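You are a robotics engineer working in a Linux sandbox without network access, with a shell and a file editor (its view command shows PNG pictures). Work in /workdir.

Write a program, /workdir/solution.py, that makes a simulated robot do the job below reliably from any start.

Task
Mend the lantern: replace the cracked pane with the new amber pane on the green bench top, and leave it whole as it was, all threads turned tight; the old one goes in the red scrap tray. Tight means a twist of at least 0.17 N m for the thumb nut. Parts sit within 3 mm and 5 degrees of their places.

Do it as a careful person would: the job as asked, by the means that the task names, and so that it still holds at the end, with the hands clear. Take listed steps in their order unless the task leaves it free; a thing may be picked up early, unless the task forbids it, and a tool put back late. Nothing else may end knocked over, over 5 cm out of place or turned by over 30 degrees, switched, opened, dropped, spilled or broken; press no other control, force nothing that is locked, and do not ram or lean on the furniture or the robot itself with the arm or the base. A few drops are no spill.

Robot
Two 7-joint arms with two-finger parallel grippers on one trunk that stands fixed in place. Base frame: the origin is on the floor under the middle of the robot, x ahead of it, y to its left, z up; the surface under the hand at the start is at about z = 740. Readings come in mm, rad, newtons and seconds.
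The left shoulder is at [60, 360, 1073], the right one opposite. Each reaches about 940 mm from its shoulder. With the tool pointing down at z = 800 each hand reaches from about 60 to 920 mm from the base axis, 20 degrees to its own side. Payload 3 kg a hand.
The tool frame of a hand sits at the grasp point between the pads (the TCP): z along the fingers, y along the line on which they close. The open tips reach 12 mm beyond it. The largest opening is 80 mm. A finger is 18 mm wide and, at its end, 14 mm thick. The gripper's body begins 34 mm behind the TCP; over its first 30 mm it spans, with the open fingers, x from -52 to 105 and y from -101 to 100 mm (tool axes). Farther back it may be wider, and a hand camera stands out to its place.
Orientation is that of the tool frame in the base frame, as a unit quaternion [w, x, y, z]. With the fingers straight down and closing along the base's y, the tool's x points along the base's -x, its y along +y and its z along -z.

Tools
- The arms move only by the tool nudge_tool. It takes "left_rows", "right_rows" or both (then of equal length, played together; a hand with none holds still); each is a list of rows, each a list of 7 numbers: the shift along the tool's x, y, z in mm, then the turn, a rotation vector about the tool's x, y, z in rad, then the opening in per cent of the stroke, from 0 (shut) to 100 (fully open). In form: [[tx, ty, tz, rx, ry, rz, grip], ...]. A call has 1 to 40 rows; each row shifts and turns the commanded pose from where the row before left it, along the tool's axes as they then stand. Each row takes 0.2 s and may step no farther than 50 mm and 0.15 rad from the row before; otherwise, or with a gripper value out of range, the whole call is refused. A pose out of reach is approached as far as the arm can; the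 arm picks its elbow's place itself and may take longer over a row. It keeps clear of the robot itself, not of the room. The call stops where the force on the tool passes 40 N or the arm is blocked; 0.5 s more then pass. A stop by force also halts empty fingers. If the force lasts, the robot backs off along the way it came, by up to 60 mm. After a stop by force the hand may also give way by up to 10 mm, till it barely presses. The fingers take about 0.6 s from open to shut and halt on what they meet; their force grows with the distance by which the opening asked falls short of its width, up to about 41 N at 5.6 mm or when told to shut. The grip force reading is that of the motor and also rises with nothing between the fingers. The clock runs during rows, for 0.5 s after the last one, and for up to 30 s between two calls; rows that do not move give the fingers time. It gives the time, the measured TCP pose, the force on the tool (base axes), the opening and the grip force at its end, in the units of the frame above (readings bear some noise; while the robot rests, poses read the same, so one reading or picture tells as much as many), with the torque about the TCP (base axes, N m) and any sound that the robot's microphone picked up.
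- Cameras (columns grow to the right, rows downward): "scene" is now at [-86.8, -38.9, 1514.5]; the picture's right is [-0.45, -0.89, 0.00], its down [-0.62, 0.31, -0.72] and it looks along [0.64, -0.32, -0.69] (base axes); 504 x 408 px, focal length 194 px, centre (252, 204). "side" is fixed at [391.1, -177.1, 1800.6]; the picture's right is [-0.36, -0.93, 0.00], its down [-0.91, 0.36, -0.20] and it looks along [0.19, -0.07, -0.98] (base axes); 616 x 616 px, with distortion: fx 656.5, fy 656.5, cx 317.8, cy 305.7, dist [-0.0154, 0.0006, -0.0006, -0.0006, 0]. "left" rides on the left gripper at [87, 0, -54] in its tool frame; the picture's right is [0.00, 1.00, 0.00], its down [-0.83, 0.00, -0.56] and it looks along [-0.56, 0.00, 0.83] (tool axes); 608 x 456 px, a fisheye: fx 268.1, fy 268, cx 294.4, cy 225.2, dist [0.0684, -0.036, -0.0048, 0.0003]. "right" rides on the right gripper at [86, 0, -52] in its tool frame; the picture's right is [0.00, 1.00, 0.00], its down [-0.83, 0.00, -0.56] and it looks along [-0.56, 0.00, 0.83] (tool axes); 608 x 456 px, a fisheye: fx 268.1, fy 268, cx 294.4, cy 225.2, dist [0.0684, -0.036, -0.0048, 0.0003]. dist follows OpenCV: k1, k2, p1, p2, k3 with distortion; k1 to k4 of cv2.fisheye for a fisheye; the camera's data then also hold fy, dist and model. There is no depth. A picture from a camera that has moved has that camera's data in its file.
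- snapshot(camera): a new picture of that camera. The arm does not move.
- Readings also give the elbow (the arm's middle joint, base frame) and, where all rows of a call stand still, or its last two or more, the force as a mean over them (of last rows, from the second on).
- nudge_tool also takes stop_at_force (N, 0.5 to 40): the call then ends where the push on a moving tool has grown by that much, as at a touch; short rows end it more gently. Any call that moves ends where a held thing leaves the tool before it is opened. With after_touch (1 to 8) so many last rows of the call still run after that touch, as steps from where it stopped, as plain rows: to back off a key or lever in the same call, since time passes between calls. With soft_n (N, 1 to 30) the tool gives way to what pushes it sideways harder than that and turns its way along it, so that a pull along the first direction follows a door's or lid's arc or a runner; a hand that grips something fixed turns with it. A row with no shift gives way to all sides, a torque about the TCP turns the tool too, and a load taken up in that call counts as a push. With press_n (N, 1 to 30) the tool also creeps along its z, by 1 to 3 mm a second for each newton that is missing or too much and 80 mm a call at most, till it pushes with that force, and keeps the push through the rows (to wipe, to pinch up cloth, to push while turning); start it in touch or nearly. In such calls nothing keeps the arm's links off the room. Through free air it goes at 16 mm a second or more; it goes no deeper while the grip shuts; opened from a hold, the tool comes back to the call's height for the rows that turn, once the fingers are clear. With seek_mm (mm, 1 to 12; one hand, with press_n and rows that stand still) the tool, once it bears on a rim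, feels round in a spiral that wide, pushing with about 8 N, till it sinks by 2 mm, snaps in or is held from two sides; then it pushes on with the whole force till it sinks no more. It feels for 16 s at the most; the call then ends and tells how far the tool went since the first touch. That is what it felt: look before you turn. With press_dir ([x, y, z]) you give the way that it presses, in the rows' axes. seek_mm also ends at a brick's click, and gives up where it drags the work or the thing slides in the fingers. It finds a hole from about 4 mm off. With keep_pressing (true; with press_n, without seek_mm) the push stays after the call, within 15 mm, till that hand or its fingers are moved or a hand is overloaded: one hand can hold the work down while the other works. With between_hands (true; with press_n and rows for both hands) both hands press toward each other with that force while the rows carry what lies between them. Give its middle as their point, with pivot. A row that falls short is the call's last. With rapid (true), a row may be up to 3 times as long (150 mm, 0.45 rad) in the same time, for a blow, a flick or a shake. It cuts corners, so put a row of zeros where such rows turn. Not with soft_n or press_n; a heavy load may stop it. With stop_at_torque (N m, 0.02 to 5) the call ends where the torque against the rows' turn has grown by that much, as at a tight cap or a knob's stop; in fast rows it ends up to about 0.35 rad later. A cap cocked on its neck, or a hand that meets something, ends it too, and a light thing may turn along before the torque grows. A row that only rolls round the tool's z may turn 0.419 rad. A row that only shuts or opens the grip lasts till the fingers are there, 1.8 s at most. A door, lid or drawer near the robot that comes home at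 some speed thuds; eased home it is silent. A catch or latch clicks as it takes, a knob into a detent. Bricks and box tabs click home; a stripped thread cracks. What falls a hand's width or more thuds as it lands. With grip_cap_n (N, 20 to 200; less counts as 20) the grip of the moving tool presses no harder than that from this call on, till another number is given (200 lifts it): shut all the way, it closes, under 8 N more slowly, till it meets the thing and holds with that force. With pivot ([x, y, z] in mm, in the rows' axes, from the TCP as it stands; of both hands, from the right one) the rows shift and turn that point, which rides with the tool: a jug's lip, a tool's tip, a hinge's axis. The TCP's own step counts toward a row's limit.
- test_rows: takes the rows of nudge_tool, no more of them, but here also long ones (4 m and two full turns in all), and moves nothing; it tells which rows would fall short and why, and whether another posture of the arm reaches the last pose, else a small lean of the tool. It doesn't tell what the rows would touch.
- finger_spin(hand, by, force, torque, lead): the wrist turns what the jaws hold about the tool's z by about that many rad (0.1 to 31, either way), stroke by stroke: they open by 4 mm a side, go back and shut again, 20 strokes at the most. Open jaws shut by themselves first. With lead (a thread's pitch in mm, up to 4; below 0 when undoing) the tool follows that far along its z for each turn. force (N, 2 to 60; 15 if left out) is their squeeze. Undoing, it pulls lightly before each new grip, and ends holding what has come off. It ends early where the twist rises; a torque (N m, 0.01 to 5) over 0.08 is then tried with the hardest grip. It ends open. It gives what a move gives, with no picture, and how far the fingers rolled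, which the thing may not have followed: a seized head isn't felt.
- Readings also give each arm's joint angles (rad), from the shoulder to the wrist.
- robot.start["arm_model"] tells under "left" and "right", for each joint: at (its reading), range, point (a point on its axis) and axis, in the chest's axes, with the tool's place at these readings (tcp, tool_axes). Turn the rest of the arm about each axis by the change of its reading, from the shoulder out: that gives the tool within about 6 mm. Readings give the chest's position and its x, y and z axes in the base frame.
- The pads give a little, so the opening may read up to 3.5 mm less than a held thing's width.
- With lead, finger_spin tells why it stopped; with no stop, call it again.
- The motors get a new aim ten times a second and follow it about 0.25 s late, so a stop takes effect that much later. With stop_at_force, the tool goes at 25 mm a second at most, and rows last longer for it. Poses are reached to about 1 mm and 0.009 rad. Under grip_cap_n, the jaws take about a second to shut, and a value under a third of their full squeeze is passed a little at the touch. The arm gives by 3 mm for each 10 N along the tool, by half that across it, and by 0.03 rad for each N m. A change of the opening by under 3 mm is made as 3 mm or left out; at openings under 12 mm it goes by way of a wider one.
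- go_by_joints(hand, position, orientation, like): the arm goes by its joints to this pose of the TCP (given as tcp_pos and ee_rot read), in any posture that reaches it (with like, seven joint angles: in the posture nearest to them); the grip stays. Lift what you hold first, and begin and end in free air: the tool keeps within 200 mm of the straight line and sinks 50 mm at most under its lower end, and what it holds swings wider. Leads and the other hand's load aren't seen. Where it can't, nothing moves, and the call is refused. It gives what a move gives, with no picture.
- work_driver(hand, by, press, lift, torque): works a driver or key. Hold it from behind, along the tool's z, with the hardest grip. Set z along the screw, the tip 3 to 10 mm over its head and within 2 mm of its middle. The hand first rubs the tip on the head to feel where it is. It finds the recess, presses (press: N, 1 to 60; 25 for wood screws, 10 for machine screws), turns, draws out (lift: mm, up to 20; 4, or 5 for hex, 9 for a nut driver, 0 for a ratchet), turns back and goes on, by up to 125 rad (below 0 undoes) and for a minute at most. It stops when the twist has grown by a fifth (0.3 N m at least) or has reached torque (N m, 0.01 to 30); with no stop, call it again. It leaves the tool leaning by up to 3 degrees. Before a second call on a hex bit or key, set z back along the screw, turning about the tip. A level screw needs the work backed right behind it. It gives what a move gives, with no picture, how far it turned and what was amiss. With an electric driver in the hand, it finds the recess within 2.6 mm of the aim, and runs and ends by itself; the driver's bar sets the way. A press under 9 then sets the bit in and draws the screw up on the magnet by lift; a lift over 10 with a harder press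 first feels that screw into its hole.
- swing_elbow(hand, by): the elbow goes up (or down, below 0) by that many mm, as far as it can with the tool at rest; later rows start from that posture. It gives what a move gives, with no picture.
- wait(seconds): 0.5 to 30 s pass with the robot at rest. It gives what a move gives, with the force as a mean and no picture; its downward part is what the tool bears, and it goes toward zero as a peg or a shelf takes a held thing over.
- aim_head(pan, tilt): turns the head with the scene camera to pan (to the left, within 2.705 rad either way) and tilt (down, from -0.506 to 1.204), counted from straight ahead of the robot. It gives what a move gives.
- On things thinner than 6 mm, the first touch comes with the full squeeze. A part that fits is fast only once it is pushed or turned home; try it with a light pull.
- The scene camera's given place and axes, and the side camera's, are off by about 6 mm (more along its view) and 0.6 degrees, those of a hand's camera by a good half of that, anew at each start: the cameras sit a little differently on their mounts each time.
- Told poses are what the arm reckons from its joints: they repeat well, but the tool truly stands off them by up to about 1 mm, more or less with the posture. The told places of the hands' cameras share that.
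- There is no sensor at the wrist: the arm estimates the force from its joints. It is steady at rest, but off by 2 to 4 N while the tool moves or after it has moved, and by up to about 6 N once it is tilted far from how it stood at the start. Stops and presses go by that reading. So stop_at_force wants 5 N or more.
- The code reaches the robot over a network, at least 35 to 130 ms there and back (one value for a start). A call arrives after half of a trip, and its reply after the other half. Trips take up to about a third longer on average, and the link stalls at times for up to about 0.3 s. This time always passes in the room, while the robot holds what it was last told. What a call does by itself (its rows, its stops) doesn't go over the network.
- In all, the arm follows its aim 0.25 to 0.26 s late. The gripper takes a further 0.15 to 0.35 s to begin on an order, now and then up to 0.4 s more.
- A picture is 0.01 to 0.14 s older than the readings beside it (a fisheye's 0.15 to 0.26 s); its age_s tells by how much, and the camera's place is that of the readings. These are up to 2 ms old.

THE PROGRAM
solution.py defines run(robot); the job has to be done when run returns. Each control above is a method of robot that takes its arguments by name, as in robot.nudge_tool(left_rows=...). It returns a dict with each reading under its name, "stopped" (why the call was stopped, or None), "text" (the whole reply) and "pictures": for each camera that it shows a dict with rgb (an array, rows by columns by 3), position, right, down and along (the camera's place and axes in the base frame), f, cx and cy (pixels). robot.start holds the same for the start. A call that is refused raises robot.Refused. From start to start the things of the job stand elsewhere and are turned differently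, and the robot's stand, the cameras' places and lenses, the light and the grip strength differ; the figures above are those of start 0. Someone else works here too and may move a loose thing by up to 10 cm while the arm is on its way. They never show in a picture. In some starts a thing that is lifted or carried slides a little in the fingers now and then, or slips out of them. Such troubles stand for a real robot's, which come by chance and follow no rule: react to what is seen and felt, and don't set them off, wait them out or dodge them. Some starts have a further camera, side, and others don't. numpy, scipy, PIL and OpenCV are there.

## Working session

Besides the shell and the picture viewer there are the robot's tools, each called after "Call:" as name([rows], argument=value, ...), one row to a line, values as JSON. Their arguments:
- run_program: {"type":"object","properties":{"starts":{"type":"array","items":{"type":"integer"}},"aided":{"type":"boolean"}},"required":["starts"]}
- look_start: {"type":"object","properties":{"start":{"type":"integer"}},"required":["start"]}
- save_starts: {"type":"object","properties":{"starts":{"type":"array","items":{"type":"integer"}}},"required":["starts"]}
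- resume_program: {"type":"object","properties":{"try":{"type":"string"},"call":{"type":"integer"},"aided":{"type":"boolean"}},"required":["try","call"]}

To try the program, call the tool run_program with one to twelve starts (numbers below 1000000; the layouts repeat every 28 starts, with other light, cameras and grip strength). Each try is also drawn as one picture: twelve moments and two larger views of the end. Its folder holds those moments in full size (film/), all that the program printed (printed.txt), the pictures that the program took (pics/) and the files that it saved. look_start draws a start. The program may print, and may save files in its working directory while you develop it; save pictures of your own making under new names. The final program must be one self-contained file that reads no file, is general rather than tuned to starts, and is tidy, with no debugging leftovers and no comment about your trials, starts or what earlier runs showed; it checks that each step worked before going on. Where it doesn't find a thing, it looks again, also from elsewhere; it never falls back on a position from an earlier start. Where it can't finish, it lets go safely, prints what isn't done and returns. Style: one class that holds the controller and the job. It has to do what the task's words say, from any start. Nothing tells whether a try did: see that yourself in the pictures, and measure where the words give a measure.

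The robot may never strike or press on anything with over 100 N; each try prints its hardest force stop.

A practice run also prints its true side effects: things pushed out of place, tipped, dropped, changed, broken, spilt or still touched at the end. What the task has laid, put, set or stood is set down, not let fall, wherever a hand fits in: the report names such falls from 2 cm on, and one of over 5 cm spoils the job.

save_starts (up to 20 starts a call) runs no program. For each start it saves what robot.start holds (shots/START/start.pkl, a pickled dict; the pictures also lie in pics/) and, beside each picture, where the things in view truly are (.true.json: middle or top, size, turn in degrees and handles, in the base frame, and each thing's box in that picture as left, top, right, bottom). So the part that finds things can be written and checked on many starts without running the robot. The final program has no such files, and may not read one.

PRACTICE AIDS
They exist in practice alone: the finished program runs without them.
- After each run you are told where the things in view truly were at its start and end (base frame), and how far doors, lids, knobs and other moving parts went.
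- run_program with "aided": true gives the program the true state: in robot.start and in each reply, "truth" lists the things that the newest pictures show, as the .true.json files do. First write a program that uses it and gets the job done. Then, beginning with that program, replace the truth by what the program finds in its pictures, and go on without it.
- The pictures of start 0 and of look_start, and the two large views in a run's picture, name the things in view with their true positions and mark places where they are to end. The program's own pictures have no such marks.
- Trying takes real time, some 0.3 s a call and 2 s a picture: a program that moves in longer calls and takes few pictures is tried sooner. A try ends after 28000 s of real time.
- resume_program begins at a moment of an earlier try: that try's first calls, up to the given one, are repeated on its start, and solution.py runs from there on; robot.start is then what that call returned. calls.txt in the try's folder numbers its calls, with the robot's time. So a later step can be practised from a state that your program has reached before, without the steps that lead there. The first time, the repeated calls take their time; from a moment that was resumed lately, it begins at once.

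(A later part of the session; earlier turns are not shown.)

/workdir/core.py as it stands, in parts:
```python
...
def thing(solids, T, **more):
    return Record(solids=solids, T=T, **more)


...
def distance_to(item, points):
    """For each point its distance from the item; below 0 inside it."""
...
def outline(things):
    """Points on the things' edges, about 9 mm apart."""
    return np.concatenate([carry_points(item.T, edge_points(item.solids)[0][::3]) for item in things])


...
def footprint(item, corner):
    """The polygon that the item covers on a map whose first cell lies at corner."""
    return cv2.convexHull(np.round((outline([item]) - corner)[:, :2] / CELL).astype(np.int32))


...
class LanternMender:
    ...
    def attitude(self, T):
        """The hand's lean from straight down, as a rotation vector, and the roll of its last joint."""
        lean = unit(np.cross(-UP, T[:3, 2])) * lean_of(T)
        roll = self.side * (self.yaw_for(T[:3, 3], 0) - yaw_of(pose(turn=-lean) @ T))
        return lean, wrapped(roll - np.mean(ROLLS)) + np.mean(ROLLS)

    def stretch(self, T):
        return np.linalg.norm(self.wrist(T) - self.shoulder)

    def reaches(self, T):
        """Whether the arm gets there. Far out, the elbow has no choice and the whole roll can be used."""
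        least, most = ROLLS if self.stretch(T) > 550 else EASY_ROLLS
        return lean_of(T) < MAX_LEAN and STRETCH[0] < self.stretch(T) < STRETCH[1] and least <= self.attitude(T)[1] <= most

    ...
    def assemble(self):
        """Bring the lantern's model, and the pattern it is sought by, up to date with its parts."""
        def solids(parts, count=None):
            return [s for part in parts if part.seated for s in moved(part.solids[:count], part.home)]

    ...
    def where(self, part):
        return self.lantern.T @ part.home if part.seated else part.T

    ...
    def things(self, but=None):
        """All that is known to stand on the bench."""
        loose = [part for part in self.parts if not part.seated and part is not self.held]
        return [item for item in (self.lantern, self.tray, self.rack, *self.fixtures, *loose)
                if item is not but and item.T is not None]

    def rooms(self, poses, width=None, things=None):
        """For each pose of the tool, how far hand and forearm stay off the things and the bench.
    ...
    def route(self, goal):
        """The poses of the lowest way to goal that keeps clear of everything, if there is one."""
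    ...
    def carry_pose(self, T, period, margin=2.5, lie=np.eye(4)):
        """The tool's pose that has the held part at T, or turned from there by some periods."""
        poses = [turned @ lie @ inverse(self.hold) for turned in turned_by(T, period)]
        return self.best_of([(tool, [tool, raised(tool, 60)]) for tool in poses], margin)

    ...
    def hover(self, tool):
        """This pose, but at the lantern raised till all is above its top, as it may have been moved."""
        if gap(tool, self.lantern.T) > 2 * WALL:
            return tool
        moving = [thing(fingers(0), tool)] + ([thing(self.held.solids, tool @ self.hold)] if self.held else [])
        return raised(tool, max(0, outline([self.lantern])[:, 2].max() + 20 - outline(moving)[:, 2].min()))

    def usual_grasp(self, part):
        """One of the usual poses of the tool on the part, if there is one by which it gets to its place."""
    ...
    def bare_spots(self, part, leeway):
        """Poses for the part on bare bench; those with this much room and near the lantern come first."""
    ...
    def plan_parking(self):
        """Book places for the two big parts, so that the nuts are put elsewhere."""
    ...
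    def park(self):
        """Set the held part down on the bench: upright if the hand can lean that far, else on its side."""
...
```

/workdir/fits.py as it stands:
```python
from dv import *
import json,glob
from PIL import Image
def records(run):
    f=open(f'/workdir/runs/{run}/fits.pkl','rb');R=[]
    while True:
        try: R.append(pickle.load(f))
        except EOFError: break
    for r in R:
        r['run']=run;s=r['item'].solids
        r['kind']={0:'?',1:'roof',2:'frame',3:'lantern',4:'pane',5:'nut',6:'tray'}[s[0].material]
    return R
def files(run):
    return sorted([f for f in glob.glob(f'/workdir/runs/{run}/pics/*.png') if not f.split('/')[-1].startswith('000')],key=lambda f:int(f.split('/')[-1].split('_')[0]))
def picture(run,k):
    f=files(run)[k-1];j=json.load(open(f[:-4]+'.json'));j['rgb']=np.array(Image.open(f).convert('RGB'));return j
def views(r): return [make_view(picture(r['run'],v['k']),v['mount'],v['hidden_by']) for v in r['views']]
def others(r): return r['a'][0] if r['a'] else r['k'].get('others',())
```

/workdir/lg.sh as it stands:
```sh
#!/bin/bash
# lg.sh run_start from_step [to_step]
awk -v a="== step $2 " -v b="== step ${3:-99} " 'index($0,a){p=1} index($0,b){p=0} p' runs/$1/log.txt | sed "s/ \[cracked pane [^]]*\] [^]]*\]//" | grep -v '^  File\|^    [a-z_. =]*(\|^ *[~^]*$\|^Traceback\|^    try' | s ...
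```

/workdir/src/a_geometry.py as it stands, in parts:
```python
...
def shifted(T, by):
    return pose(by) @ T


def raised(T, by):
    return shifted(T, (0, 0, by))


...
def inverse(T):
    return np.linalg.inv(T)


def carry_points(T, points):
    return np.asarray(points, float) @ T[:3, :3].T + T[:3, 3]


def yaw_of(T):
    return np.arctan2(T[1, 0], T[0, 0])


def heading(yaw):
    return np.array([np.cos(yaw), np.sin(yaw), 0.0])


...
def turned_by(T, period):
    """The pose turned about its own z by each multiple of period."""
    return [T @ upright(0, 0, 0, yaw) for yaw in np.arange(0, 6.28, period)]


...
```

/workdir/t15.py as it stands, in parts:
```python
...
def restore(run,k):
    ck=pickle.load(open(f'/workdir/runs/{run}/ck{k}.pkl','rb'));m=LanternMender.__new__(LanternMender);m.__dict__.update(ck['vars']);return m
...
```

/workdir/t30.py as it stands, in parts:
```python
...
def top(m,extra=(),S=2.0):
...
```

Call:
run_program(starts=[115,116,117,118,119,120,121,122,123,124,125,126], aided=true)

```text
start 115: the program ran to its end; ended at 755 s after 426 calls; force stops 0; side effects: none; picture: runs/055_start115/film.png
truly, at the start (base frame, mm): white lantern middle [443.0, -189.0, 807.0], turned -93.0 degrees; amber pane middle [446.0, -137.0, 795.0], turned -3.0 degrees; amber pane middle [441.0, -241.0, 795.0], turned -3.0 degrees; amber pane middle [520.0, -605.0, 791.0], turned -90.0 degrees; lantern frame middle [443.0, -189.0, 847.0], turned -93.0 degrees; lantern roof middle [443.0, -189.0, 878.0], turned -93.0 degrees; thumb nut middle [394.0, -135.0, 871.0], turned -93.0 degrees; thumb nut middle [493.0, -244.0, 871.0], turned -93.0 degrees; cracked pane middle [391.0, -187.0, 795.0], turned -93.0 degrees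; red scrap tray top [502.0, -452.0, 744.0], turned 9.0 degrees; leaflet middle [696.0, -161.0, 885.0], turned -93.0 degrees; red scrap tray middle [502.0, -452.0, 752.0], turned 9.0 degrees
truly, at the end (base frame, mm): white lantern middle [441.0, -189.0, 807.0], turned -96.0 degrees; amber pane middle [446.0, -137.0, 795.0], turned -6.0 degrees; amber pane middle [436.0, -240.0, 795.0], turned -6.0 degrees; amber pane middle [389.0, -184.0, 795.0], turned 84.0 degrees; lantern frame middle [441.0, -188.0, 847.0], turned -96.0 degrees; lantern roof middle [440.0, -188.0, 878.0], turned -96.0 degrees; thumb nut middle [394.0, -132.0, 871.0], turned -119.0 degrees; thumb nut middle [487.0, -246.0, 871.0], turned -97.0 degrees; cracked pane middle [501.0, -447.0, 746.0], turned 173.0 degrees; red scrap tray top [503.0, -447.0, 744.0], turned 8.0 degrees; red scrap tray middle [503.0, -447.0, 752.0], turned 8.0 degrees
The lantern is mended.

start 116: the program ran to its end; ended at 709 s after 397 calls; force stops 0; side effects: none; picture: runs/055_start116/film.png
truly, at the start (base frame, mm): white lantern middle [613.0, 298.0, 807.0], turned -113.0 degrees; amber pane middle [661.0, 278.0, 795.0], turned -113.0 degrees; amber pane middle [593.0, 250.0, 795.0], turned -23.0 degrees; amber pane middle [866.0, 81.0, 791.0], turned -45.0 degrees; lantern frame middle [613.0, 298.0, 847.0], turned -113.0 degrees; lantern roof middle [613.0, 298.0, 878.0], turned -113.0 degrees; thumb nut middle [585.0, 366.0, 871.0], turned -113.0 degrees; thumb nut middle [641.0, 230.0, 871.0], turned -113.0 degrees; cracked pane middle [565.0, 318.0, 795.0], turned -113.0 degrees; red scrap tray top [742.0, 50.0, 744.0], turned -133.0 degrees; leaflet middle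 [742.0, 419.0, 885.0], turned -46.0 degrees; light switch rocker middle [520.0, 803.0, 1193.0], turned to 7.0 degrees (shut -7.0, open 7.0)
truly, at the end (base frame, mm): white lantern middle [606.0, 298.0, 807.0], turned -116.0 degrees; amber pane middle [653.0, 275.0, 795.0], turned -116.0 degrees; amber pane middle [583.0, 251.0, 795.0], turned -26.0 degrees; amber pane middle [559.0, 321.0, 795.0], turned -116.0 degrees; lantern frame middle [606.0, 298.0, 847.0], turned -115.0 degrees; lantern roof middle [606.0, 298.0, 878.0], turned -116.0 degrees; thumb nut middle [582.0, 367.0, 871.0], turned -31.0 degrees; thumb nut middle [630.0, 229.0, 871.0], turned -37.0 degrees; cracked pane middle [742.0, 51.0, 746.0], turned -28.0 degrees; red scrap tray top [742.0, 50.0, 744.0], turned -133.0 degrees
truly, parts that move: light switch rocker turns from -7 (shut) to 7 (open) degrees: 7 at the start, 7 to 7 on the way, 7 at the end
The lantern is mended.

start 117: the program ran to its end; ended at 758 s after 433 calls; force stops 0; side effects: none; picture: runs/055_start117/film.png
truly, at the start (base frame, mm): white lantern middle [610.0, 149.0, 807.0], turned -65.0 degrees; amber pane middle [588.0, 196.0, 795.0], turned 25.0 degrees; amber pane middle [632.0, 101.0, 795.0], turned 25.0 degrees; amber pane middle [866.0, -60.0, 791.0], turned -45.0 degrees; lantern frame middle [610.0, 149.0, 847.0], turned -65.0 degrees; lantern roof middle [610.0, 149.0, 878.0], turned -65.0 degrees; thumb nut middle [541.0, 174.0, 871.0], turned -65.0 degrees; thumb nut middle [679.0, 123.0, 871.0], turned -65.0 degrees; cracked pane middle [563.0, 127.0, 795.0], turned -65.0 degrees; red scrap tray top [694.0, -102.0, 744.0], turned 130.0 degrees; leaflet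 middle [682.0, 389.0, 885.0], turned -41.0 degrees; red scrap tray middle [694.0, -102.0, 752.0], turned 130.0 degrees
truly, at the end (base frame, mm): white lantern middle [619.0, 154.0, 807.0], turned -73.0 degrees; amber pane middle [634.0, 104.0, 795.0], turned 17.0 degrees; amber pane middle [569.0, 139.0, 795.0], turned -73.0 degrees; lantern frame middle [619.0, 154.0, 847.0], turned -73.0 degrees; lantern roof middle [619.0, 155.0, 878.0], turned -73.0 degrees; thumb nut middle [554.0, 189.0, 871.0], turned 31.0 degrees; thumb nut middle [684.0, 120.0, 871.0], turned 48.0 degrees; cracked pane middle [690.0, -104.0, 746.0], turned -50.0 degrees; red scrap tray top [691.0, -104.0, 744.0], turned 130.0 degrees; leaflet middle [682.0, 389.0, 885.0], turned -41.0 degrees
The lantern is mended.

start 118: the program ran to its end; ended at 917 s after 484 calls; force stops 0; side effects: none; picture: runs/055_start118/film.png
truly, at the start (base frame, mm): white lantern middle [635.0, -247.0, 807.0], turned -119.0 degrees; amber pane middle [661.0, -201.0, 795.0], turned -29.0 degrees; amber pane middle [610.0, -292.0, 795.0], turned -29.0 degrees; amber pane middle [620.0, -555.0, 791.0], turned -90.0 degrees; lantern frame middle [635.0, -247.0, 847.0], turned -119.0 degrees; lantern roof middle [635.0, -247.0, 878.0], turned -119.0 degrees; thumb nut middle [615.0, -176.0, 871.0], turned -119.0 degrees; thumb nut middle [655.0, -317.0, 871.0], turned -119.0 degrees; cracked pane middle [590.0, -221.0, 795.0], turned -119.0 degrees; red scrap tray top [483.0, -490.0, 744.0], turned -20.0 degrees; leaflet middle [825.0, -91.0, 885.0], turned -90.0 degrees; light switch rocker middle [885.0, 200.0, 1193.0], turned to 7.0 degrees (shut -7.0, open 7.0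); red scrap tray middle [483.0, -490.0, 752.0], turned -20.0 degrees
truly, at the end (base frame, mm): white lantern middle [633.0, -244.0, 807.0], turned -123.0 degrees; amber pane middle [661.0, -200.0, 795.0], turned -33.0 degrees; amber pane middle [605.0, -288.0, 795.0], turned -33.0 degrees; amber pane middle [590.0, -216.0, 795.0], turned 57.0 degrees; lantern frame middle [633.0, -243.0, 847.0], turned -122.0 degrees; lantern roof middle [633.0, -244.0, 878.0], turned -122.0 degrees; thumb nut middle [617.0, -172.0, 871.0], turned -91.0 degrees; thumb nut middle [649.0, -316.0, 871.0], turned -151.0 degrees; cracked pane middle [479.0, -496.0, 746.0], turned 160.0 degrees; red scrap tray top [482.0, -494.0, 744.0], turned -20.0 degrees; red scrap tray middle [482.0, -494.0, 752.0], turned -20.0 degrees
truly, parts that move: light switch rocker turns from -7 (shut) to 7 (open) degrees: 7 at the start, 7 to 7 on the way, 7 at the end
The lantern is mended.

start 119: the program ran to its end; ended at 722 s after 372 calls; force stops 0; side effects: none; picture: runs/055_start119/film.png
truly, at the start (base frame, mm): white lantern middle [422.0, -163.0, 807.0], turned -131.0 degrees; amber pane middle [456.0, -124.0, 795.0], turned -41.0 degrees; amber pane middle [387.0, -202.0, 795.0], turned -41.0 degrees; amber pane middle [520.0, -505.0, 791.0], turned -90.0 degrees; lantern frame middle [422.0, -163.0, 847.0], turned -131.0 degrees; lantern roof middle [422.0, -163.0, 878.0], turned -131.0 degrees; thumb nut middle [417.0, -89.0, 871.0], turned -131.0 degrees; thumb nut middle [426.0, -236.0, 871.0], turned -131.0 degrees; cracked pane middle [382.0, -129.0, 795.0], turned -131.0 degrees; red scrap tray top [392.0, -396.0, 744.0], turned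 174.0 degrees; leaflet middle [686.0, -42.0, 885.0], turned -93.0 degrees; red scrap tray middle [392.0, -396.0, 752.0], turned 174.0 degrees
truly, at the end (base frame, mm): white lantern middle [418.0, -159.0, 807.0], turned -138.0 degrees; amber pane middle [457.0, -124.0, 795.0], turned -48.0 degrees; amber pane middle [379.0, -194.0, 795.0], turned -47.0 degrees; amber pane middle [383.0, -120.0, 795.0], turned 42.0 degrees; lantern frame middle [417.0, -159.0, 847.0], turned -137.0 degrees; lantern roof middle [417.0, -158.0, 878.0], turned -138.0 degrees; thumb nut middle [421.0, -85.0, 871.0], turned -100.0 degrees; thumb nut middle [414.0, -232.0, 871.0], turned -80.0 degrees; cracked pane middle [395.0, -374.0, 746.0], turned 174.0 degrees; red scrap tray top [392.0, -396.0, 744.0], turned 174.0 degrees; red scrap tray middle [392.0, -396.0, 752.0], turned 174.0 degrees
The lantern is mended.

start 120: the program ran to its end; ended at 753 s after 402 calls; force stops 0; side effects: none; picture: runs/055_start120/film.png
truly, at the start (base frame, mm): white lantern middle [569.0, 240.0, 807.0], turned -90.0 degrees; amber pane middle [569.0, 292.0, 795.0], turned 0.0 degrees; amber pane middle [569.0, 188.0, 795.0], turned 0.0 degrees; amber pane middle [866.0, 11.0, 791.0], turned -45.0 degrees; lantern frame middle [569.0, 240.0, 847.0], turned -90.0 degrees; lantern roof middle [569.0, 240.0, 878.0], turned -90.0 degrees; thumb nut middle [517.0, 293.0, 871.0], turned -90.0 degrees; thumb nut middle [621.0, 188.0, 871.0], turned -90.0 degrees; cracked pane middle [517.0, 241.0, 795.0], turned -90.0 degrees; red scrap tray top [699.0, -25.0, 744.0], turned -135.0 degrees; leaflet middle [711.0, 419.0, 885.0], turned -38.0 degrees; red scrap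 tray middle [699.0, -25.0, 752.0], turned -135.0 degrees
truly, at the end (base frame, mm): white lantern middle [570.0, 240.0, 807.0], turned -91.0 degrees; amber pane middle [569.0, 188.0, 795.0], turned -1.0 degrees; amber pane middle [518.0, 241.0, 795.0], turned -91.0 degrees; lantern frame middle [569.0, 240.0, 847.0], turned -91.0 degrees; lantern roof middle [570.0, 240.0, 878.0], turned -91.0 degrees; thumb nut middle [519.0, 293.0, 871.0], turned 17.0 degrees; thumb nut middle [621.0, 187.0, 871.0], turned 16.0 degrees; cracked pane middle [699.0, -23.0, 746.0], turned -30.0 degrees; red scrap tray top [699.0, -25.0, 744.0], turned -135.0 degrees; light switch rocker middle [520.0, 732.0, 1193.0], turned to 7.0 degrees (shut -7.0, open 7.0)
truly, parts that move: light switch rocker turns from -7 (shut) to 7 (open) degrees: 7 at the start, 7 to 7 on the way, 7 at the end
The lantern is mended.

start 121: the program ran to its end; ended at 774 s after 434 calls; force stops 0; side effects: none; picture: runs/055_start121/film.png
truly, at the start (base frame, mm): white lantern middle [669.0, 48.0, 807.0], turned -33.0 degrees; amber pane middle [626.0, 76.0, 795.0], turned 57.0 degrees; amber pane middle [866.0, -60.0, 791.0], turned -45.0 degrees; lantern frame middle [669.0, 48.0, 847.0], turned -33.0 degrees; lantern roof middle [669.0, 48.0, 878.0], turned -33.0 degrees; thumb nut middle [597.0, 33.0, 871.0], turned -33.0 degrees; thumb nut middle [741.0, 63.0, 871.0], turned -33.0 degrees; cracked pane middle [641.0, 4.0, 795.0], turned -33.0 degrees; red scrap tray top [778.0, -170.0, 744.0], turned -45.0 degrees; leaflet middle [670.0, 388.0, 885.0], turned -48.0 degrees; red scrap tray middle [778.0, -170.0, 752.0], turned -45.0 degrees
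truly, at the end (base frame, mm): white lantern middle [666.0, 51.0, 807.0], turned -39.0 degrees; amber pane middle [625.0, 84.0, 795.0], turned 51.0 degrees; amber pane middle [633.0, 11.0, 795.0], turned 141.0 degrees; lantern frame middle [666.0, 51.0, 847.0], turned -39.0 degrees; lantern roof middle [666.0, 51.0, 878.0], turned -39.0 degrees; thumb nut middle [593.0, 44.0, 871.0], turned 78.0 degrees; thumb nut middle [740.0, 59.0, 871.0], turned 78.0 degrees; cracked pane middle [783.0, -173.0, 746.0], turned -120.0 degrees; red scrap tray top [778.0, -170.0, 744.0], turned -45.0 degrees; leaflet middle [670.0, 388.0, 885.0], turned -48.0 degrees
The lantern is mended.

start 122: the program ran to its end; ended at 844 s after 455 calls; force stops 0; side effects: none; picture: runs/055_start122/film.png
truly, at the start (base frame, mm): white lantern middle [616.0, 270.0, 807.0], turned -9.0 degrees; amber pane middle [565.0, 278.0, 795.0], turned 81.0 degrees; amber pane middle [866.0, 11.0, 791.0], turned -45.0 degrees; lantern frame middle [616.0, 270.0, 847.0], turned -9.0 degrees; lantern roof middle [616.0, 270.0, 878.0], turned -9.0 degrees; thumb nut middle [557.0, 227.0, 871.0], turned -9.0 degrees; thumb nut middle [676.0, 313.0, 871.0], turned -9.0 degrees; cracked pane middle [608.0, 219.0, 795.0], turned -9.0 degrees; red scrap tray top [772.0, -61.0, 744.0], turned 120.0 degrees; light switch rocker middle [520.0, 732.0, 1193.0], turned to 7.0 degrees (shut -7.0, open 7.0); leaflet middle [700.0, 452.0, 885.0], turned -44.0 degrees; red scrap tray middle [772.0, -61.0, 752.0], turned 120.0 degrees
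truly, at the end (base frame, mm): white lantern middle [611.0, 276.0, 807.0], turned -17.0 degrees; amber pane middle [560.0, 291.0, 795.0], turned 73.0 degrees; amber pane middle [595.0, 227.0, 795.0], turned -17.0 degrees; lantern frame middle [611.0, 277.0, 847.0], turned -17.0 degrees; lantern roof middle [611.0, 277.0, 878.0], turned -17.0 degrees; thumb nut middle [546.0, 242.0, 871.0], turned 118.0 degrees; thumb nut middle [676.0, 311.0, 871.0], turned -175.0 degrees; cracked pane middle [765.0, -65.0, 746.0], turned -60.0 degrees; red scrap tray top [768.0, -63.0, 744.0], turned 120.0 degrees; light switch rocker middle [520.0, 732.0, 1193.0], turned to 7.0 degrees (shut -7.0, open 7.0)
truly, parts that move: light switch rocker turns from -7 (shut) to 7 (open) degrees: 7 at the start, 7 to 7 on the way, 7 at the end
The lantern is mended.

start 123: the program ran to its end; ended at 1004 s after 505 calls; force stops 0; side effects: none; picture: runs/055_start123/film.png
truly, at the start (base frame, mm): white lantern middle [668.0, 91.0, 807.0], turned -89.0 degrees; amber pane middle [666.0, 143.0, 795.0], turned 1.0 degrees; amber pane middle [669.0, 39.0, 795.0], turned 1.0 degrees; amber pane middle [866.0, 11.0, 791.0], turned -45.0 degrees; lantern frame middle [668.0, 91.0, 847.0], turned -89.0 degrees; lantern roof middle [668.0, 91.0, 878.0], turned -89.0 degrees; thumb nut middle [614.0, 142.0, 871.0], turned -89.0 degrees; thumb nut middle [721.0, 40.0, 871.0], turned -89.0 degrees; cracked pane middle [615.0, 90.0, 795.0], turned -89.0 degrees; red scrap tray top [778.0, -99.0, 744.0], turned -45.0 degrees; leaflet middle [697.0, 407.0, 885.0], turned -52.0 degrees
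truly, at the end (base frame, mm): white lantern middle [671.0, 99.0, 807.0], turned -92.0 degrees; amber pane middle [669.0, 47.0, 795.0], turned -2.0 degrees; amber pane middle [619.0, 101.0, 795.0], turned -92.0 degrees; lantern frame middle [670.0, 100.0, 847.0], turned -92.0 degrees; lantern roof middle [670.0, 100.0, 878.0], turned -92.0 degrees; thumb nut middle [620.0, 153.0, 871.0], turned 109.0 degrees; thumb nut middle [721.0, 45.0, 871.0], turned 17.0 degrees; cracked pane middle [786.0, -97.0, 746.0], turned -75.0 degrees; red scrap tray top [778.0, -99.0, 744.0], turned -45.0 degrees; leaflet middle [697.0, 407.0, 885.0], turned -52.0 degrees
The lantern is mended.

start 124: the program ran to its end; ended at 311 s after 141 calls; force stops 0; side effects: ln frame is still touched; picture: runs/055_start124/film.png
truly, at the start (base frame, mm): white lantern middle [594.0, 235.0, 807.0], turned -45.0 degrees; amber pane middle [557.0, 272.0, 795.0], turned 45.0 degrees; amber pane middle [630.0, 198.0, 795.0], turned 45.0 degrees; amber pane middle [866.0, 81.0, 791.0], turned -45.0 degrees; lantern frame middle [594.0, 235.0, 847.0], turned -45.0 degrees; lantern roof middle [594.0, 235.0, 878.0], turned -45.0 degrees; thumb nut middle [520.0, 235.0, 871.0], turned -45.0 degrees; thumb nut middle [667.0, 235.0, 871.0], turned -45.0 degrees; cracked pane middle [557.0, 198.0, 795.0], turned -45.0 degrees; red scrap tray top [733.0, 30.0, 744.0], turned -41.0 degrees; leaflet middle [679.0, 485.0, 885.0], turned -59.0 degrees
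truly, at the end (base frame, mm): white lantern middle [593.0, 235.0, 807.0], turned -45.0 degrees; amber pane middle [630.0, 272.0, 795.0], turned -45.0 degrees; amber pane middle [557.0, 272.0, 795.0], turned 45.0 degrees; amber pane middle [631.0, 198.0, 795.0], turned 45.0 degrees; amber pane middle [866.0, 81.0, 791.0], turned -45.0 degrees; lantern frame middle [594.0, 235.0, 899.0], turned -45.0 degrees; lantern roof middle [474.0, 371.0, 764.0], turned -45.0 degrees; thumb nut middle [538.0, 99.0, 751.0], turned 167.0 degrees; thumb nut middle [474.0, 162.0, 751.0], turned 175.0 degrees; cracked pane middle [557.0, 198.0, 795.0], turned -45.0 degrees; red scrap tray top [733.0, 30.0, 744.0], turned -41.0 degrees; red scrap tray middle [733.0, 30.0, 752.0], turned -41.0 degrees; leaflet middle [679.0, 485.0, 885.0], turned -59.0 degrees
Stopped: there is no place to put the frame. Not done: take off the frame, put the cracked pane in the tray, put in the new pane, put on the frame, put on the roof, screw on the first nut, screw on the second nut, draw back.
The arm stays where it is: there is no place to put the frame.

start 125: the program ran to its end; ended at 725 s after 389 calls; force stops 0; side effects: none; picture: runs/055_start125/film.png
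truly, at the start (base frame, mm): white lantern middle [635.0, 135.0, 807.0], turned -54.0 degrees; amber pane middle [605.0, 177.0, 795.0], turned 36.0 degrees; amber pane middle [666.0, 93.0, 795.0], turned 36.0 degrees; amber pane middle [866.0, -60.0, 791.0], turned -45.0 degrees; lantern frame middle [635.0, 135.0, 847.0], turned -54.0 degrees; lantern roof middle [635.0, 135.0, 878.0], turned -54.0 degrees; thumb nut middle [563.0, 146.0, 871.0], turned -54.0 degrees; thumb nut middle [708.0, 123.0, 871.0], turned -54.0 degrees; cracked pane middle [593.0, 104.0, 795.0], turned -54.0 degrees; red scrap tray top [778.0, -170.0, 744.0], turned -45.0 degrees; leaflet middle [666.0, 402.0, 885.0], turned -40.0 degrees; red scrap tray middle [778.0, -170.0, 752.0], turned -45.0 degrees
truly, at the end (base frame, mm): white lantern middle [637.0, 133.0, 807.0], turned -57.0 degrees; amber pane middle [609.0, 177.0, 795.0], turned 33.0 degrees; amber pane middle [665.0, 89.0, 795.0], turned 33.0 degrees; amber pane middle [594.0, 105.0, 795.0], turned -57.0 degrees; lantern frame middle [637.0, 132.0, 847.0], turned -57.0 degrees; lantern roof middle [638.0, 133.0, 878.0], turned -57.0 degrees; thumb nut middle [565.0, 149.0, 871.0], turned 50.0 degrees; thumb nut middle [709.0, 117.0, 871.0], turned 48.0 degrees; cracked pane middle [784.0, -172.0, 746.0], turned -120.0 degrees; red scrap tray top [778.0, -170.0, 744.0], turned -45.0 degrees; leaflet middle [666.0, 402.0, 885.0], turned -40.0 degrees
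The lantern is mended.

start 126: the program ran to its end; ended at 734 s after 415 calls; force stops 0; side effects: none; picture: runs/055_start126/film.png
truly, at the start (base frame, mm): white lantern middle [539.0, -212.0, 807.0], turned -75.0 degrees; amber pane middle [525.0, -162.0, 795.0], turned 15.0 degrees; amber pane middle [552.0, -262.0, 795.0], turned 15.0 degrees; amber pane middle [570.0, -555.0, 791.0], turned -90.0 degrees; lantern frame middle [539.0, -212.0, 847.0], turned -75.0 degrees; lantern roof middle [539.0, -212.0, 878.0], turned -75.0 degrees; thumb nut middle [475.0, -176.0, 871.0], turned -75.0 degrees; thumb nut middle [602.0, -248.0, 871.0], turned -75.0 degrees; cracked pane middle [488.0, -226.0, 795.0], turned -75.0 degrees; red scrap tray top [445.0, -496.0, 744.0], turned 168.0 degrees; leaflet middle [734.0, -123.0, 885.0], turned -89.0 degrees; red scrap tray middle [445.0, -496.0, 752.0], turned 168.0 degrees
truly, at the end (base frame, mm): white lantern middle [538.0, -209.0, 807.0], turned -79.0 degrees; amber pane middle [528.0, -158.0, 795.0], turned 11.0 degrees; amber pane middle [548.0, -260.0, 795.0], turned 11.0 degrees; amber pane middle [487.0, -218.0, 795.0], turned -79.0 degrees; lantern frame middle [538.0, -208.0, 847.0], turned -79.0 degrees; lantern roof middle [538.0, -208.0, 878.0], turned -79.0 degrees; thumb nut middle [478.0, -167.0, 871.0], turned -74.0 degrees; thumb nut middle [599.0, -250.0, 871.0], turned -54.0 degrees; cracked pane middle [448.0, -484.0, 746.0], turned -12.0 degrees; red scrap tray top [445.0, -496.0, 744.0], turned 168.0 degrees; red scrap tray middle [445.0, -496.0, 752.0], turned 168.0 degrees
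The lantern is mended.
```

```bash
cd /workdir && python sm.py 055 30; ./lg.sh 055_start124 4 | head -40; cat t30.py t15.py | head -80
```

```text
start115 p0.48 | f0.83 | r0.92 
start116 T0.25 L0.25 | p0.84 | f0.73 | r0.76 
start117 T0.60 L0.60 | 6#178:seek | p0.59 | 7#191:off [ 0.07 0.87 -3.85] tilt 0 0 | f0.75 | r0.72 | 9#229:seek | 9#306:off [-0.58 2.86 2.02] tilt 0 0 | 9#308:off [-0.49 3.1 2.42] tilt 0 0 | 10#414:off [-1.96 2.83 1.57] tilt 0 0 | 10#418:off [-1.47 2.97 1.17] tilt 0 0 | 10#422:off [-1.15 2.97 1.57] tilt 0 0 | 10#424:off [-1.09 3.13 1.97] tilt 0 0 13
start118 p0.82 | f0.78 | r0.61 | 9#207:Astray('a thumb nut slipped out of the fingers') put_on seat trave | 9#224:nut z751 e2.1 t70/85 q1.51 | T1.23 L0.13 | 9#232:off [1.06 1.59 4.18] tilt 90 40 | 9#253:nut z752 e1.0 t86/85 q1.94 | T1.00 L0.50 | 9#284:nut z751 e0.9 t0/0 q1.97 10
start119 p0.91 | f0.78 | r0.86 
start120 T0.45 L0.45 | p0.44 | f0.75 | r0.78 | 10#372:off [-2.76 1.48 2.07] tilt 0 0 | 10#374:off [-2.31 1.45 2.57] tilt 0 0 | 10#376:off [-1.75 1.65 2.97] tilt 0 0 
start121 T0.55 L0.55 | p0.43 | f0.73 | r0.82 | 10#380:off [-2.41 -2.21 -1.46] tilt 0 0 | 10#424:off [-2.09 -2.83 -0.06] tilt 0 1 
start122 T0.45 L0.45 | p0.56 | f0.71 | r0.88 
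start123 T0.35 L0.35 | 6#174:seek | p0.36 | 6#178:Astray("the new pane doesn't sit in its place") put_on | p0.70 | 6#195:pane z796 e261.3 t0/90 q0.94 S | f0.83 | r0.85 | 9#236:Astray('a thumb nut slipped out of the fingers') put_on seat trave | 9#253:nut z751 e1.5 t88/85 q1.89 | T1.82 L0.37 | 9#286:nut z752 e1.4 t90/90 q2.07 | T1.10 L0.50 | 9#318:nut z751 e1.8 t0/0 q2.02 14
start124 4#141:('there is no place to put the frame') take_off park s 
start125 T0.60 L0.60 | p0.58 | f0.73 | r0.88 | 9#220:seek 
start126 6#164:seek | p0.44 | 7#175:off [-1.29 -0.11 -5.48] tilt 0 0 | f0.88 | r0.76 | 10#377:off [ 0.56 -3.49 0.15] tilt 0 1 | 10#392:off [-3.4 -2.61 0.85] tilt 0 0 | 10#394:off [-3.92 -2.95 1.35] tilt 0 0 | 10#396:off [-5.14 -2.59 1.65] tilt 0 0 | 10#398:off [-5.05 -1.93 2.25] tilt 0 1 | 10#402:off [-4.25 -0.03 0.46] tilt 0 0 | 10#404:off [-4.89 0.71 0.76] tilt 0 0 | 10#406:off [-4.94 1.16 1.16] tilt 0 0 | 10#408:off [-4.64 2.11 1.66] tilt 0 0 14
== step 4 take off the frame call 135 t 301 real 317 cpu 19
 > take the frame
  #136 [305] 13  p[556.5, 198.4, 902.0] F[0.2, -0.6, -0.1] Mz0.15 w41.8 q7 -0.559
  #137 snap
    fit white lantern 1v share 0.74 n415 (594.0,236.3,740.0 135.3) moved[-0.04  0.18  0.  ] err[1.04 1.32 0.  ] 0.3
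  #138 [306] 3  p[557.5, 199.3, 879.8] F[0.1, 0.3, 0.7] Mz0.11 w41.8 q7 -0.606
  #139 [308] 6 SF p[557.4, 199.3, 853.6] F[-0.5, -1.2, 0.0] Mz0.16 w41.8 q7 -0.651
  #140 [309] 1  p[557.4, 199.4, 853.5] F[-0.2, -1.0, 0.1] Mz0.2 w23.5 q7 -0.651
 > lift
  #141 [311] 7  p[557.4, 199.7, 905.6] F[0.0, 0.6, -0.1] Mz0.06 w23.5 q7 -0.576
 > park
EXC RuntimeError('there is no place to put the frame') take_off park set_down
 > give_up
 > park
== end call 141 t 311 real 332 cpu 26
from t15 import *
def top(m,extra=(),S=2.0):
    im=np.zeros((480,420,3),np.uint8);c=m.lantern.T[:2,3];y0=150 if c[1]>0 else -200
    f=lambda p:(int((p[0]-20)/2.4),int(240-(p[1]-y0)/2.4))
    for p in m.cells[m.bare>0][::2]:
        x,y=f(p)
        if 0<=x<420 and 0<=y<480: im[y,x]=(0,130,0)
    for p in outline(m.things()+list(extra)): cv2.circle(im,f(p),0,(255,200,200),-1)
    for s in (360,-360): cv2.circle(im,f((60,s)),30,(200,200,255),1)
    cv2.circle(im,f(m.shoulder),5,(255,255,0),-1)
    return im
if __name__=='__main__':
    ims=[]
    for s in (2,3,4,5,7,10,12,13,15,18,19,25):
        try: m=restore(f'035_start{s}',6)
        except: m=restore(f'035_start{s}',4)
        im=top(m);cv2.putText(im,str(s),(5,20),0,.7,(255,255,255));ims.append(im)
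    mont(ims,4,'my/m.png')
from fits import *
import sys
def restore(run,k):
    ck=pickle.load(open(f'/workdir/runs/{run}/ck{k}.pkl','rb'));m=LanternMender.__new__(LanternMender);m.__dict__.update(ck['vars']);return m
def draw(m,extra=()):
    im=np.zeros((560,480,3),np.uint8);c=m.lantern.T[:2,3]
    f=lambda p:(int((p[0]-100)/2),int(280-(p[1]-(150 if c[1]>0 else -200))/2))
    for p,r in m.spots: cv2.circle(im,f(p),4,(0,int(min(255,r*2)),0) if r<106 else (0,255,255),-1)
    for p in outline(m.things()+list(extra)): cv2.circle(im,f(p),1,(255,80,80),-1)
    return im
if __name__=='__main__':
    mont([draw(restore(f'024_start{s}',3)) for s in (3,9,12,22)],4,'my/m.png')
```

View /workdir/runs/055_start124/film.png

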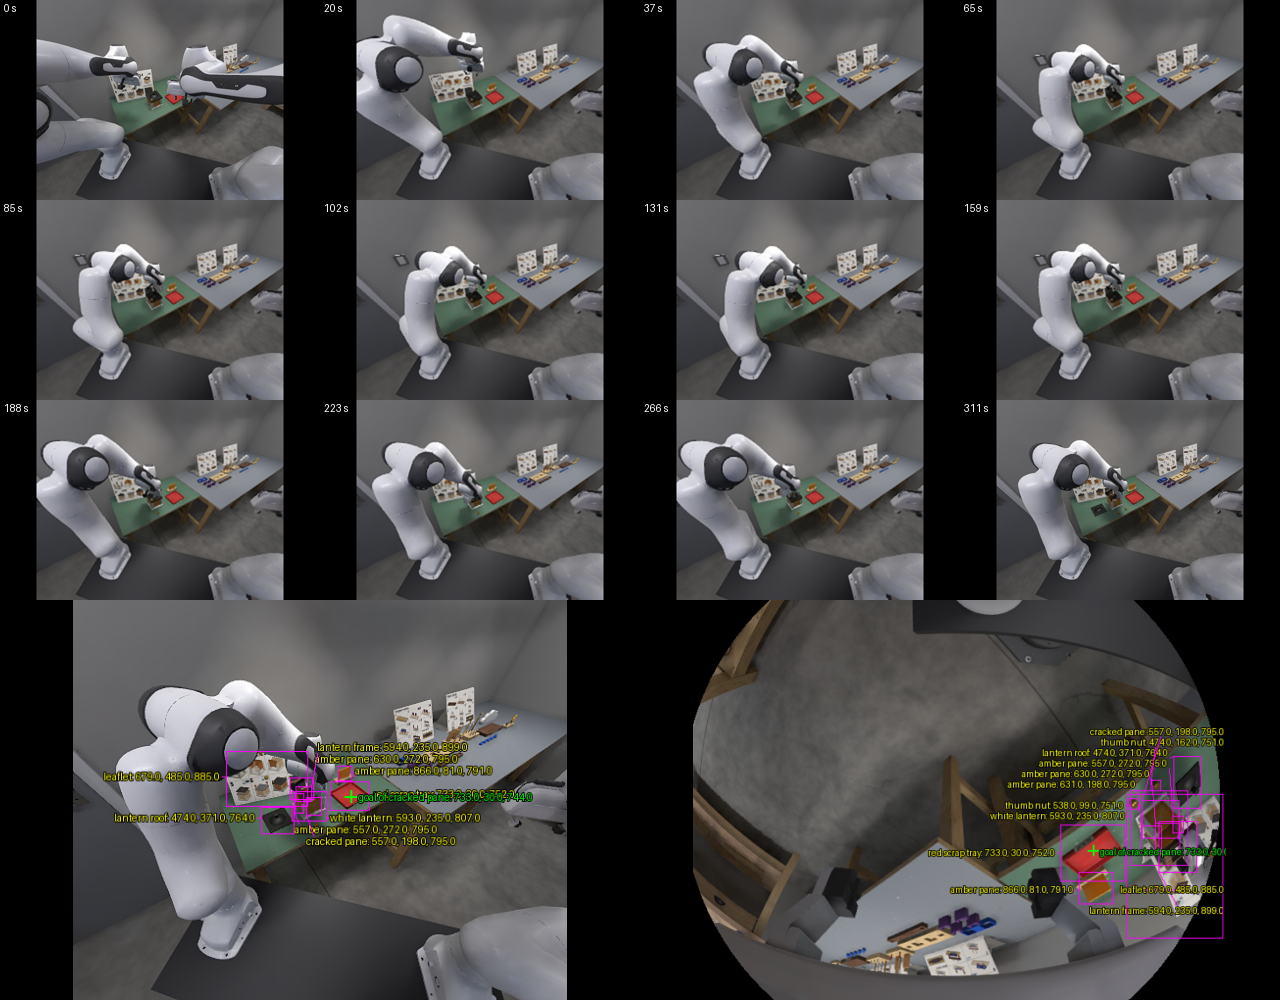

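```bash
cd /workdir && cat > t46.py <<'EOF'
from t30 import *
m=restore('055_start124',4)
for p in m.parts: s=p.solids;vars(p).update(KINDS[p.kind]);p.solids=s
print(m.leeway,m.frame.spot[:3,3],np.degrees(yaw_of(m.frame.spot)))
im=top(m,[thing(FRAME,m.frame.spot)])
cv2.imwrite('my/m.png',cv2.resize(im,None,fx=2,fy=2,interpolation=cv2.INTER_NEAREST)[...,::-1])
G=m.usual_grasp(m.frame);T=m.where(m.frame)@G
m.held=m.frame;m.hold=inverse(G);m.frame.seated=False;m.assemble();m.aim=raised(T,52);m.opening=0
sp=list(m.bare_spots(m.frame,m.leeway));print(len(sp))
n=0
for s in sp[:3000]:
    g=m.carry_pose(s,np.pi/2,18)
    if g is not None:
        n+=1;print(s[:2,3].round(),round(np.degrees(yaw_of(s))),round(m.stretch(g)),m.route(raised(g,30)) is not None)
        if n>12:break
print(n)
for s in sp[:6]:
    P=[t@inverse(m.hold) for t in turned_by(s,np.pi/2)]
    print(s[:2,3].round(),[(round(m.stretch(t)),round(m.attitude(t)[1],1),round(r)) for t,r in zip(P,m.rooms(P))])
EOF
python t46.py
```

```text
36 [873.677 228.221 740.   ] 45.00000000000001
371
[874. 228.] 45 716 False
1
[794. 212.] [(637, np.float64(-2.5), -23), (632, np.float64(-0.8), 11), (705, np.float64(0.8), -19), (709, np.float64(2.2), -5)]
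[906. 244.] [(743, np.float64(-2.5), -53), (734, np.float64(-0.9), 8), (806, np.float64(0.7), 14), (815, np.float64(2.2), -43)]
[906. 244.] [(733, np.float64(-2.3), -47), (744, np.float64(-0.6), 13), (815, np.float64(1.0), 7), (806, np.float64(-3.8), -51)]
[906. 228.] [(735, np.float64(-2.2), -33), (747, np.float64(-0.6), 2), (818, np.float64(1.0), 19), (807, np.float64(-3.8), -39)]
[906. 228.] [(728, np.float64(-2.0), -24), (759, np.float64(-0.3), -19), (824, np.float64(1.2), 10), (796, np.float64(-3.6), -44)]
[890. 228.] [(719, np.float64(-2.2), -31), (731, np.float64(-0.6), 13), (802, np.float64(1.0), 13), (792, np.float64(-3.8), -38)]
```

View /workdir/my/m.png

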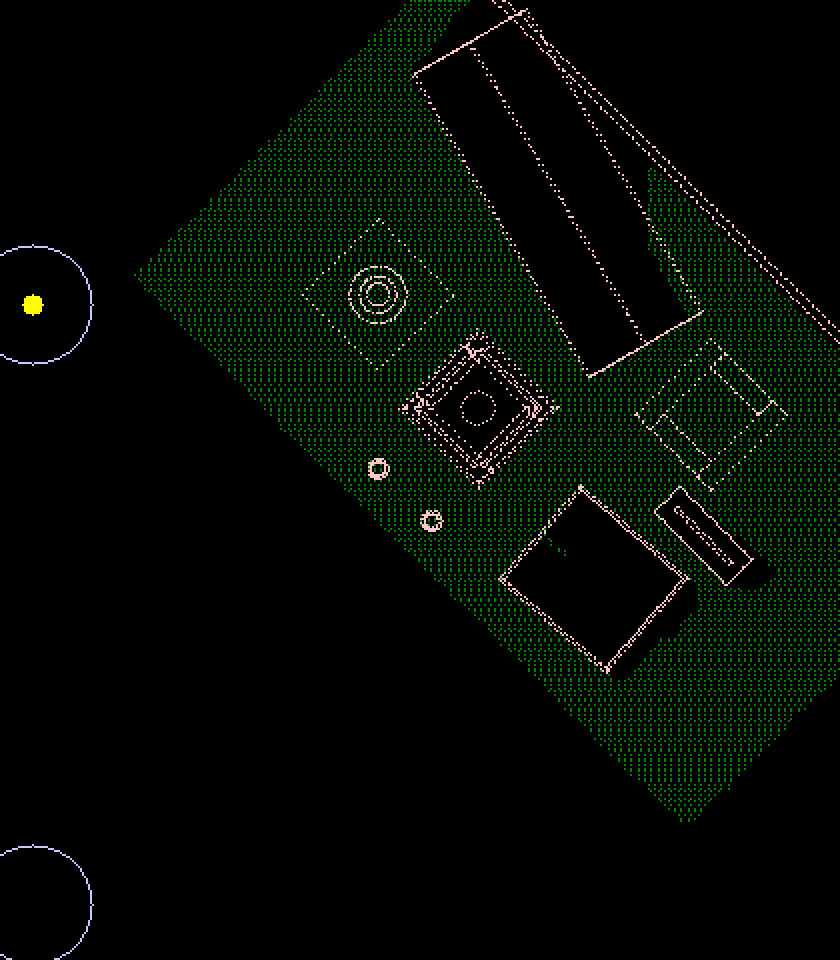

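```bash
cd /workdir && ls -d runs/05[345]_* runs/035_* | wc -l && cat > t47.py <<'EOF'
"""offline parking sequence"""
from t30 import *
import glob,time,copy
from multiprocessing import Pool
def load(run):
    m=restore(run,1)
    for p in m.parts: s=p.solids;vars(p).update(KINDS[p.kind]);p.solids=s
    return m
def go(a):
    run,seed=a;m=load(run);rng=np.random.default_rng(seed);t=time.process_time()
    try: m.plan_parking()
    except RuntimeError: return run,seed,'NOPLAN',0
    t=time.process_time()-t;out=[];when=rng.integers(4) if seed else -1
    for k,part in enumerate([*m.nuts,m.roof,m.frame]):
        if k==when:
            for _ in range(200):
                T=shifted(m.lantern.T,rng.uniform(30,100)*heading(rng.uniform(0,7)));L=thing(BODY,T);o=outline([L])
                if min(distance_to(i,o).min() for i in m.things(but=m.lantern))>15 and (np.abs(carry_points(inverse(m.bench.T),o))[:,:2]<m.bench.solids[0].half[:2]-10).all():
                    cv2.fillConvexPoly(m.bare,footprint(thing(BODY,m.lantern.T),m.cells[0,0]),FILL);m.lantern.T=T;break
        G=m.usual_grasp(part)
        if G is None: return run,seed,out+['nograsp'],t
        T=m.where(part)@G;m.held=part;m.hold=inverse(G);part.seated=False;m.assemble();m.aim=m.hover(raised(T,36));m.opening=0
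        got=[]
        class Done(Exception): pass
        def travel(goal): got.append(goal);raise Done
        m.travel=travel
        try: m.park()
        except Done: pass
        except RuntimeError: return run,seed,out+['FAIL '+part.kind],t
        tool=raised(got[0],-30);part.T=tool@m.hold;m.held=None;part.spot=None
        o=outline([part]);out.append((round(min(distance_to(i,o).min() for i in m.things(but=part))),round((m.bench.solids[0].half[:2]-np.abs(carry_points(inverse(m.bench.T),o))[:,:2]).min()),round(m.stretch(tool))))
    return run,seed,out,t
FILL=int(os.environ.get('FILL',0))
if __name__=='__main__':
    runs=[r.split('/')[-2] for r in sorted(glob.glob('runs/05[345]_*/ck1.pkl'))]
    seeds=eval(sys.argv[1])
    with Pool(2) as P: R=P.map(go,[(r,s and s*1000+i) for i,r in enumerate(runs) for s in seeds],1)
    for r,s,o,t in R:
        if len(sys.argv)>2 or isinstance(o,str) or isinstance(o[-1],str): print(r,s,o[-2:],round(t,1))
    ok=[o for *_,o,t in R if not isinstance(o,str) and not isinstance(o[-1],str)]
    print(len(ok),'of',len(R),'room pct',np.percentile([min(o[2][0],o[3][0]) for o in ok],[0,5,25,50]),'max plan s',max(r[3] for r in R))
EOF
sed -i 's/^import glob,time,copy/import glob,time,copy,os/' t47.py; export OMP_NUM_THREADS=1; time python t47.py [0] all; time python t47.py [1,2,3]
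```

```text
40
053_start100 0 ['nograsp'] 0.3
053_start101 0 [(48, 108, 339), (25, 7, 349)] 0.1
053_start102 0 [(40, 68, 361), (40, 29, 428)] 0.1
053_start104 0 [(36, 92, 457), (31, 42, 302)] 0.2
053_start105 0 ['nograsp'] 0.1
053_start106 0 [(36, 60, 432), (25, 161, 421)] 0.6
053_start107 0 [(43, 109, 409), (46, 68, 599)] 0.2
053_start108 0 [(41, 135, 465), (39, 65, 282)] 0.1
053_start109 0 [(37, 157, 406), (38, 34, 377)] 0.1
053_start110 0 [(40, 109, 367), (28, 30, 357)] 0.1
053_start111 0 [(39, 37, 452), (42, 76, 623)] 0.1
054_start103 0 [(38, 27, 279), (62, 39, 709)] 0.1
054_start112 0 [(39, 66, 403), (36, 88, 623)] 0.1
054_start113 0 [(40, 57, 463), (36, 129, 593)] 0.2
054_start114 0 [(52, 54, 460), (39, 68, 477)] 0.2
055_start115 0 [(53, 40, 497), (32, 36, 417)] 0.3
055_start116 0 [(37, 75, 309), (22, 13, 463)] 0.1
055_start117 0 [(41, 116, 357), (30, 30, 307)] 0.1
055_start118 0 [(43, 41, 390), (44, 97, 611)] 0.1
055_start119 0 [(42, 93, 497), (37, 101, 428)] 0.2
055_start120 0 [(36, 33, 276), (16, 13, 462)] 0.1
055_start121 0 [(44, 109, 431), (45, 58, 271)] 0.1
055_start122 0 [(36, 67, 302), (41, 34, 573)] 0.1
055_start123 0 [(35, 32, 396), (45, 103, 356)] 0.1
055_start124 0 [(49, 104, 321), 'FAIL frame'] 0.4
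055_start125 0 [(42, 143, 385), (21, 13, 459)] 0.1
055_start126 0 [(52, 102, 483), (35, 88, 510)] 0.3
24 of 27 room pct [16.   21.15 29.5  36.  ] max plan s 0.57080347
053_start100 1000 ['nograsp'] 0.3
053_start100 2000 ['nograsp'] 0.3
053_start100 3000 ['nograsp'] 0.3
053_start105 1004 ['nograsp'] 0.2
053_start105 2004 ['nograsp'] 0.2
053_start105 3004 ['nograsp'] 0.2
054_start103 1011 [(44, 56, 359), 'FAIL roof'] 0.1
055_start124 1024 [(48, 104, 291), 'FAIL frame'] 0.3
055_start124 2024 [(39, 115, 306), 'FAIL frame'] 0.3
055_start124 3024 [(90, 126, 336), 'FAIL frame'] 0.3
71 of 81 room pct [15. 16. 28. 36.] max plan s 0.6625481339999997
real	0m55.624s
user	1m47.358s
sys	0m0.092s

real	2m31.860s
user	4m59.357s
sys	0m0.095s
```

```bash
cd /workdir && W=150 ./lg.sh 053_start100 1 2 | head -12; python - <<'EOF'
from t47 import *
for r in ('053_start100','053_start105'):
    m=load(r);print(r,m.hand,m.lantern.T[:3,3])
    for n in m.nuts:
        P=[m.where(n)@G for G in n.grasps];print([(int(m.reaches(T)),round(m.stretch(T)),round(r)) for T,r in zip(P,m.rooms(P))][::3])
EOF
```

```text
== step 1 take off the first nut call 29 t 49 real 79 cpu 12
 > take a thumb nut
  #30 [58] 9  p[561.6, -378.9, 933.8] F[0.4, 0.1, 0.2] Mz-0.09 w35.9 q7 0.574
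  #31 snap
    fit white lantern 1v share 0.84 n164 (525.9,-314.6,740.0 73.7) moved[-0.54  0.23  0.  ] err[-2.11  1.4   0.  ] -0.3
  #32 [60] 4  p[561.8, -379.4, 902.0] F[0.3, -0.8, 2.6] Mz0.21 w35.9 q7 0.569
  #33 [62] 6 SF p[561.0, -379.1, 875.3] F[-1.1, -0.6, 0.4] Mz0.15 w35.9 q7 0.569
  #34 [63] 1  p[561.1, -379.3, 875.3] F[-0.8, -1.2, 0.5] Mz0.09 w23.4 q7 0.569
 > unscrew
 > stroke_range 
 < stroke_range [np.float64(1.553258716924323), np.float64(6.2032587169243065)]
  #35 [66] 6  p[561.3, -379.4, 877.4] F[0.3, -1.0, 0.9] Mz0.02 w36.4 q7 1.529
053_start100 right [ 524.536 -315.66   740.   ]
[(0, 421, 15), (1, 421, 28), (1, 421, 28), (1, 421, 15), (1, 421, 14), (1, 421, 26), (1, 421, 28), (1, 421, 17), (0, 421, 14)]
[(0, 354, 16), (1, 354, 22), (1, 354, 19), (1, 354, 8), (1, 354, 9), (1, 354, 20), (1, 354, 21), (0, 354, 8), (0, 354, 7)]
053_start105 right [ 588.884 -135.116  740.   ]
[(1, 565, 27), (1, 565, 28), (1, 565, 9), (1, 565, 15), (1, 565, 8), (1, 565, 14), (0, 565, 9), (1, 565, 11), (1, 565, 22)]
[(1, 414, 16), (1, 414, 22), (1, 414, 19), (1, 414, 8), (1, 414, 9), (1, 414, 20), (0, 414, 21), (0, 414, 8), (1, 414, 8)]
```

```bash
cd /workdir && python - <<'EOF'
from t47 import *
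for r in ('053_start100','053_start105'):
    m=load(r);print(r,m.hand,[(p.name,p.seated,p.fallen) for p in m.nuts],m.usual_grasp(m.nuts[0]) is None)
EOF
grep -n "== step\|EXC" runs/053_start100/log.txt | head -5
```

```text
053_start100 right [('a thumb nut', False, True), ('a thumb nut', True, False)] True
053_start105 right [('a thumb nut', False, True), ('a thumb nut', True, False)] True
1:== step 0 find the things call 0 t 0 real 0 cpu 1
57:== step 1 take off the first nut call 29 t 49 real 79 cpu 12
93:EXC Astray('a thumb nut slipped out of the fingers') take_off pick_up lift move play
116:== step 1 take off the first nut call 72 t 179 real 216 cpu 21
144:== step 2 take off the second nut call 85 t 213 real 252 cpu 26
```

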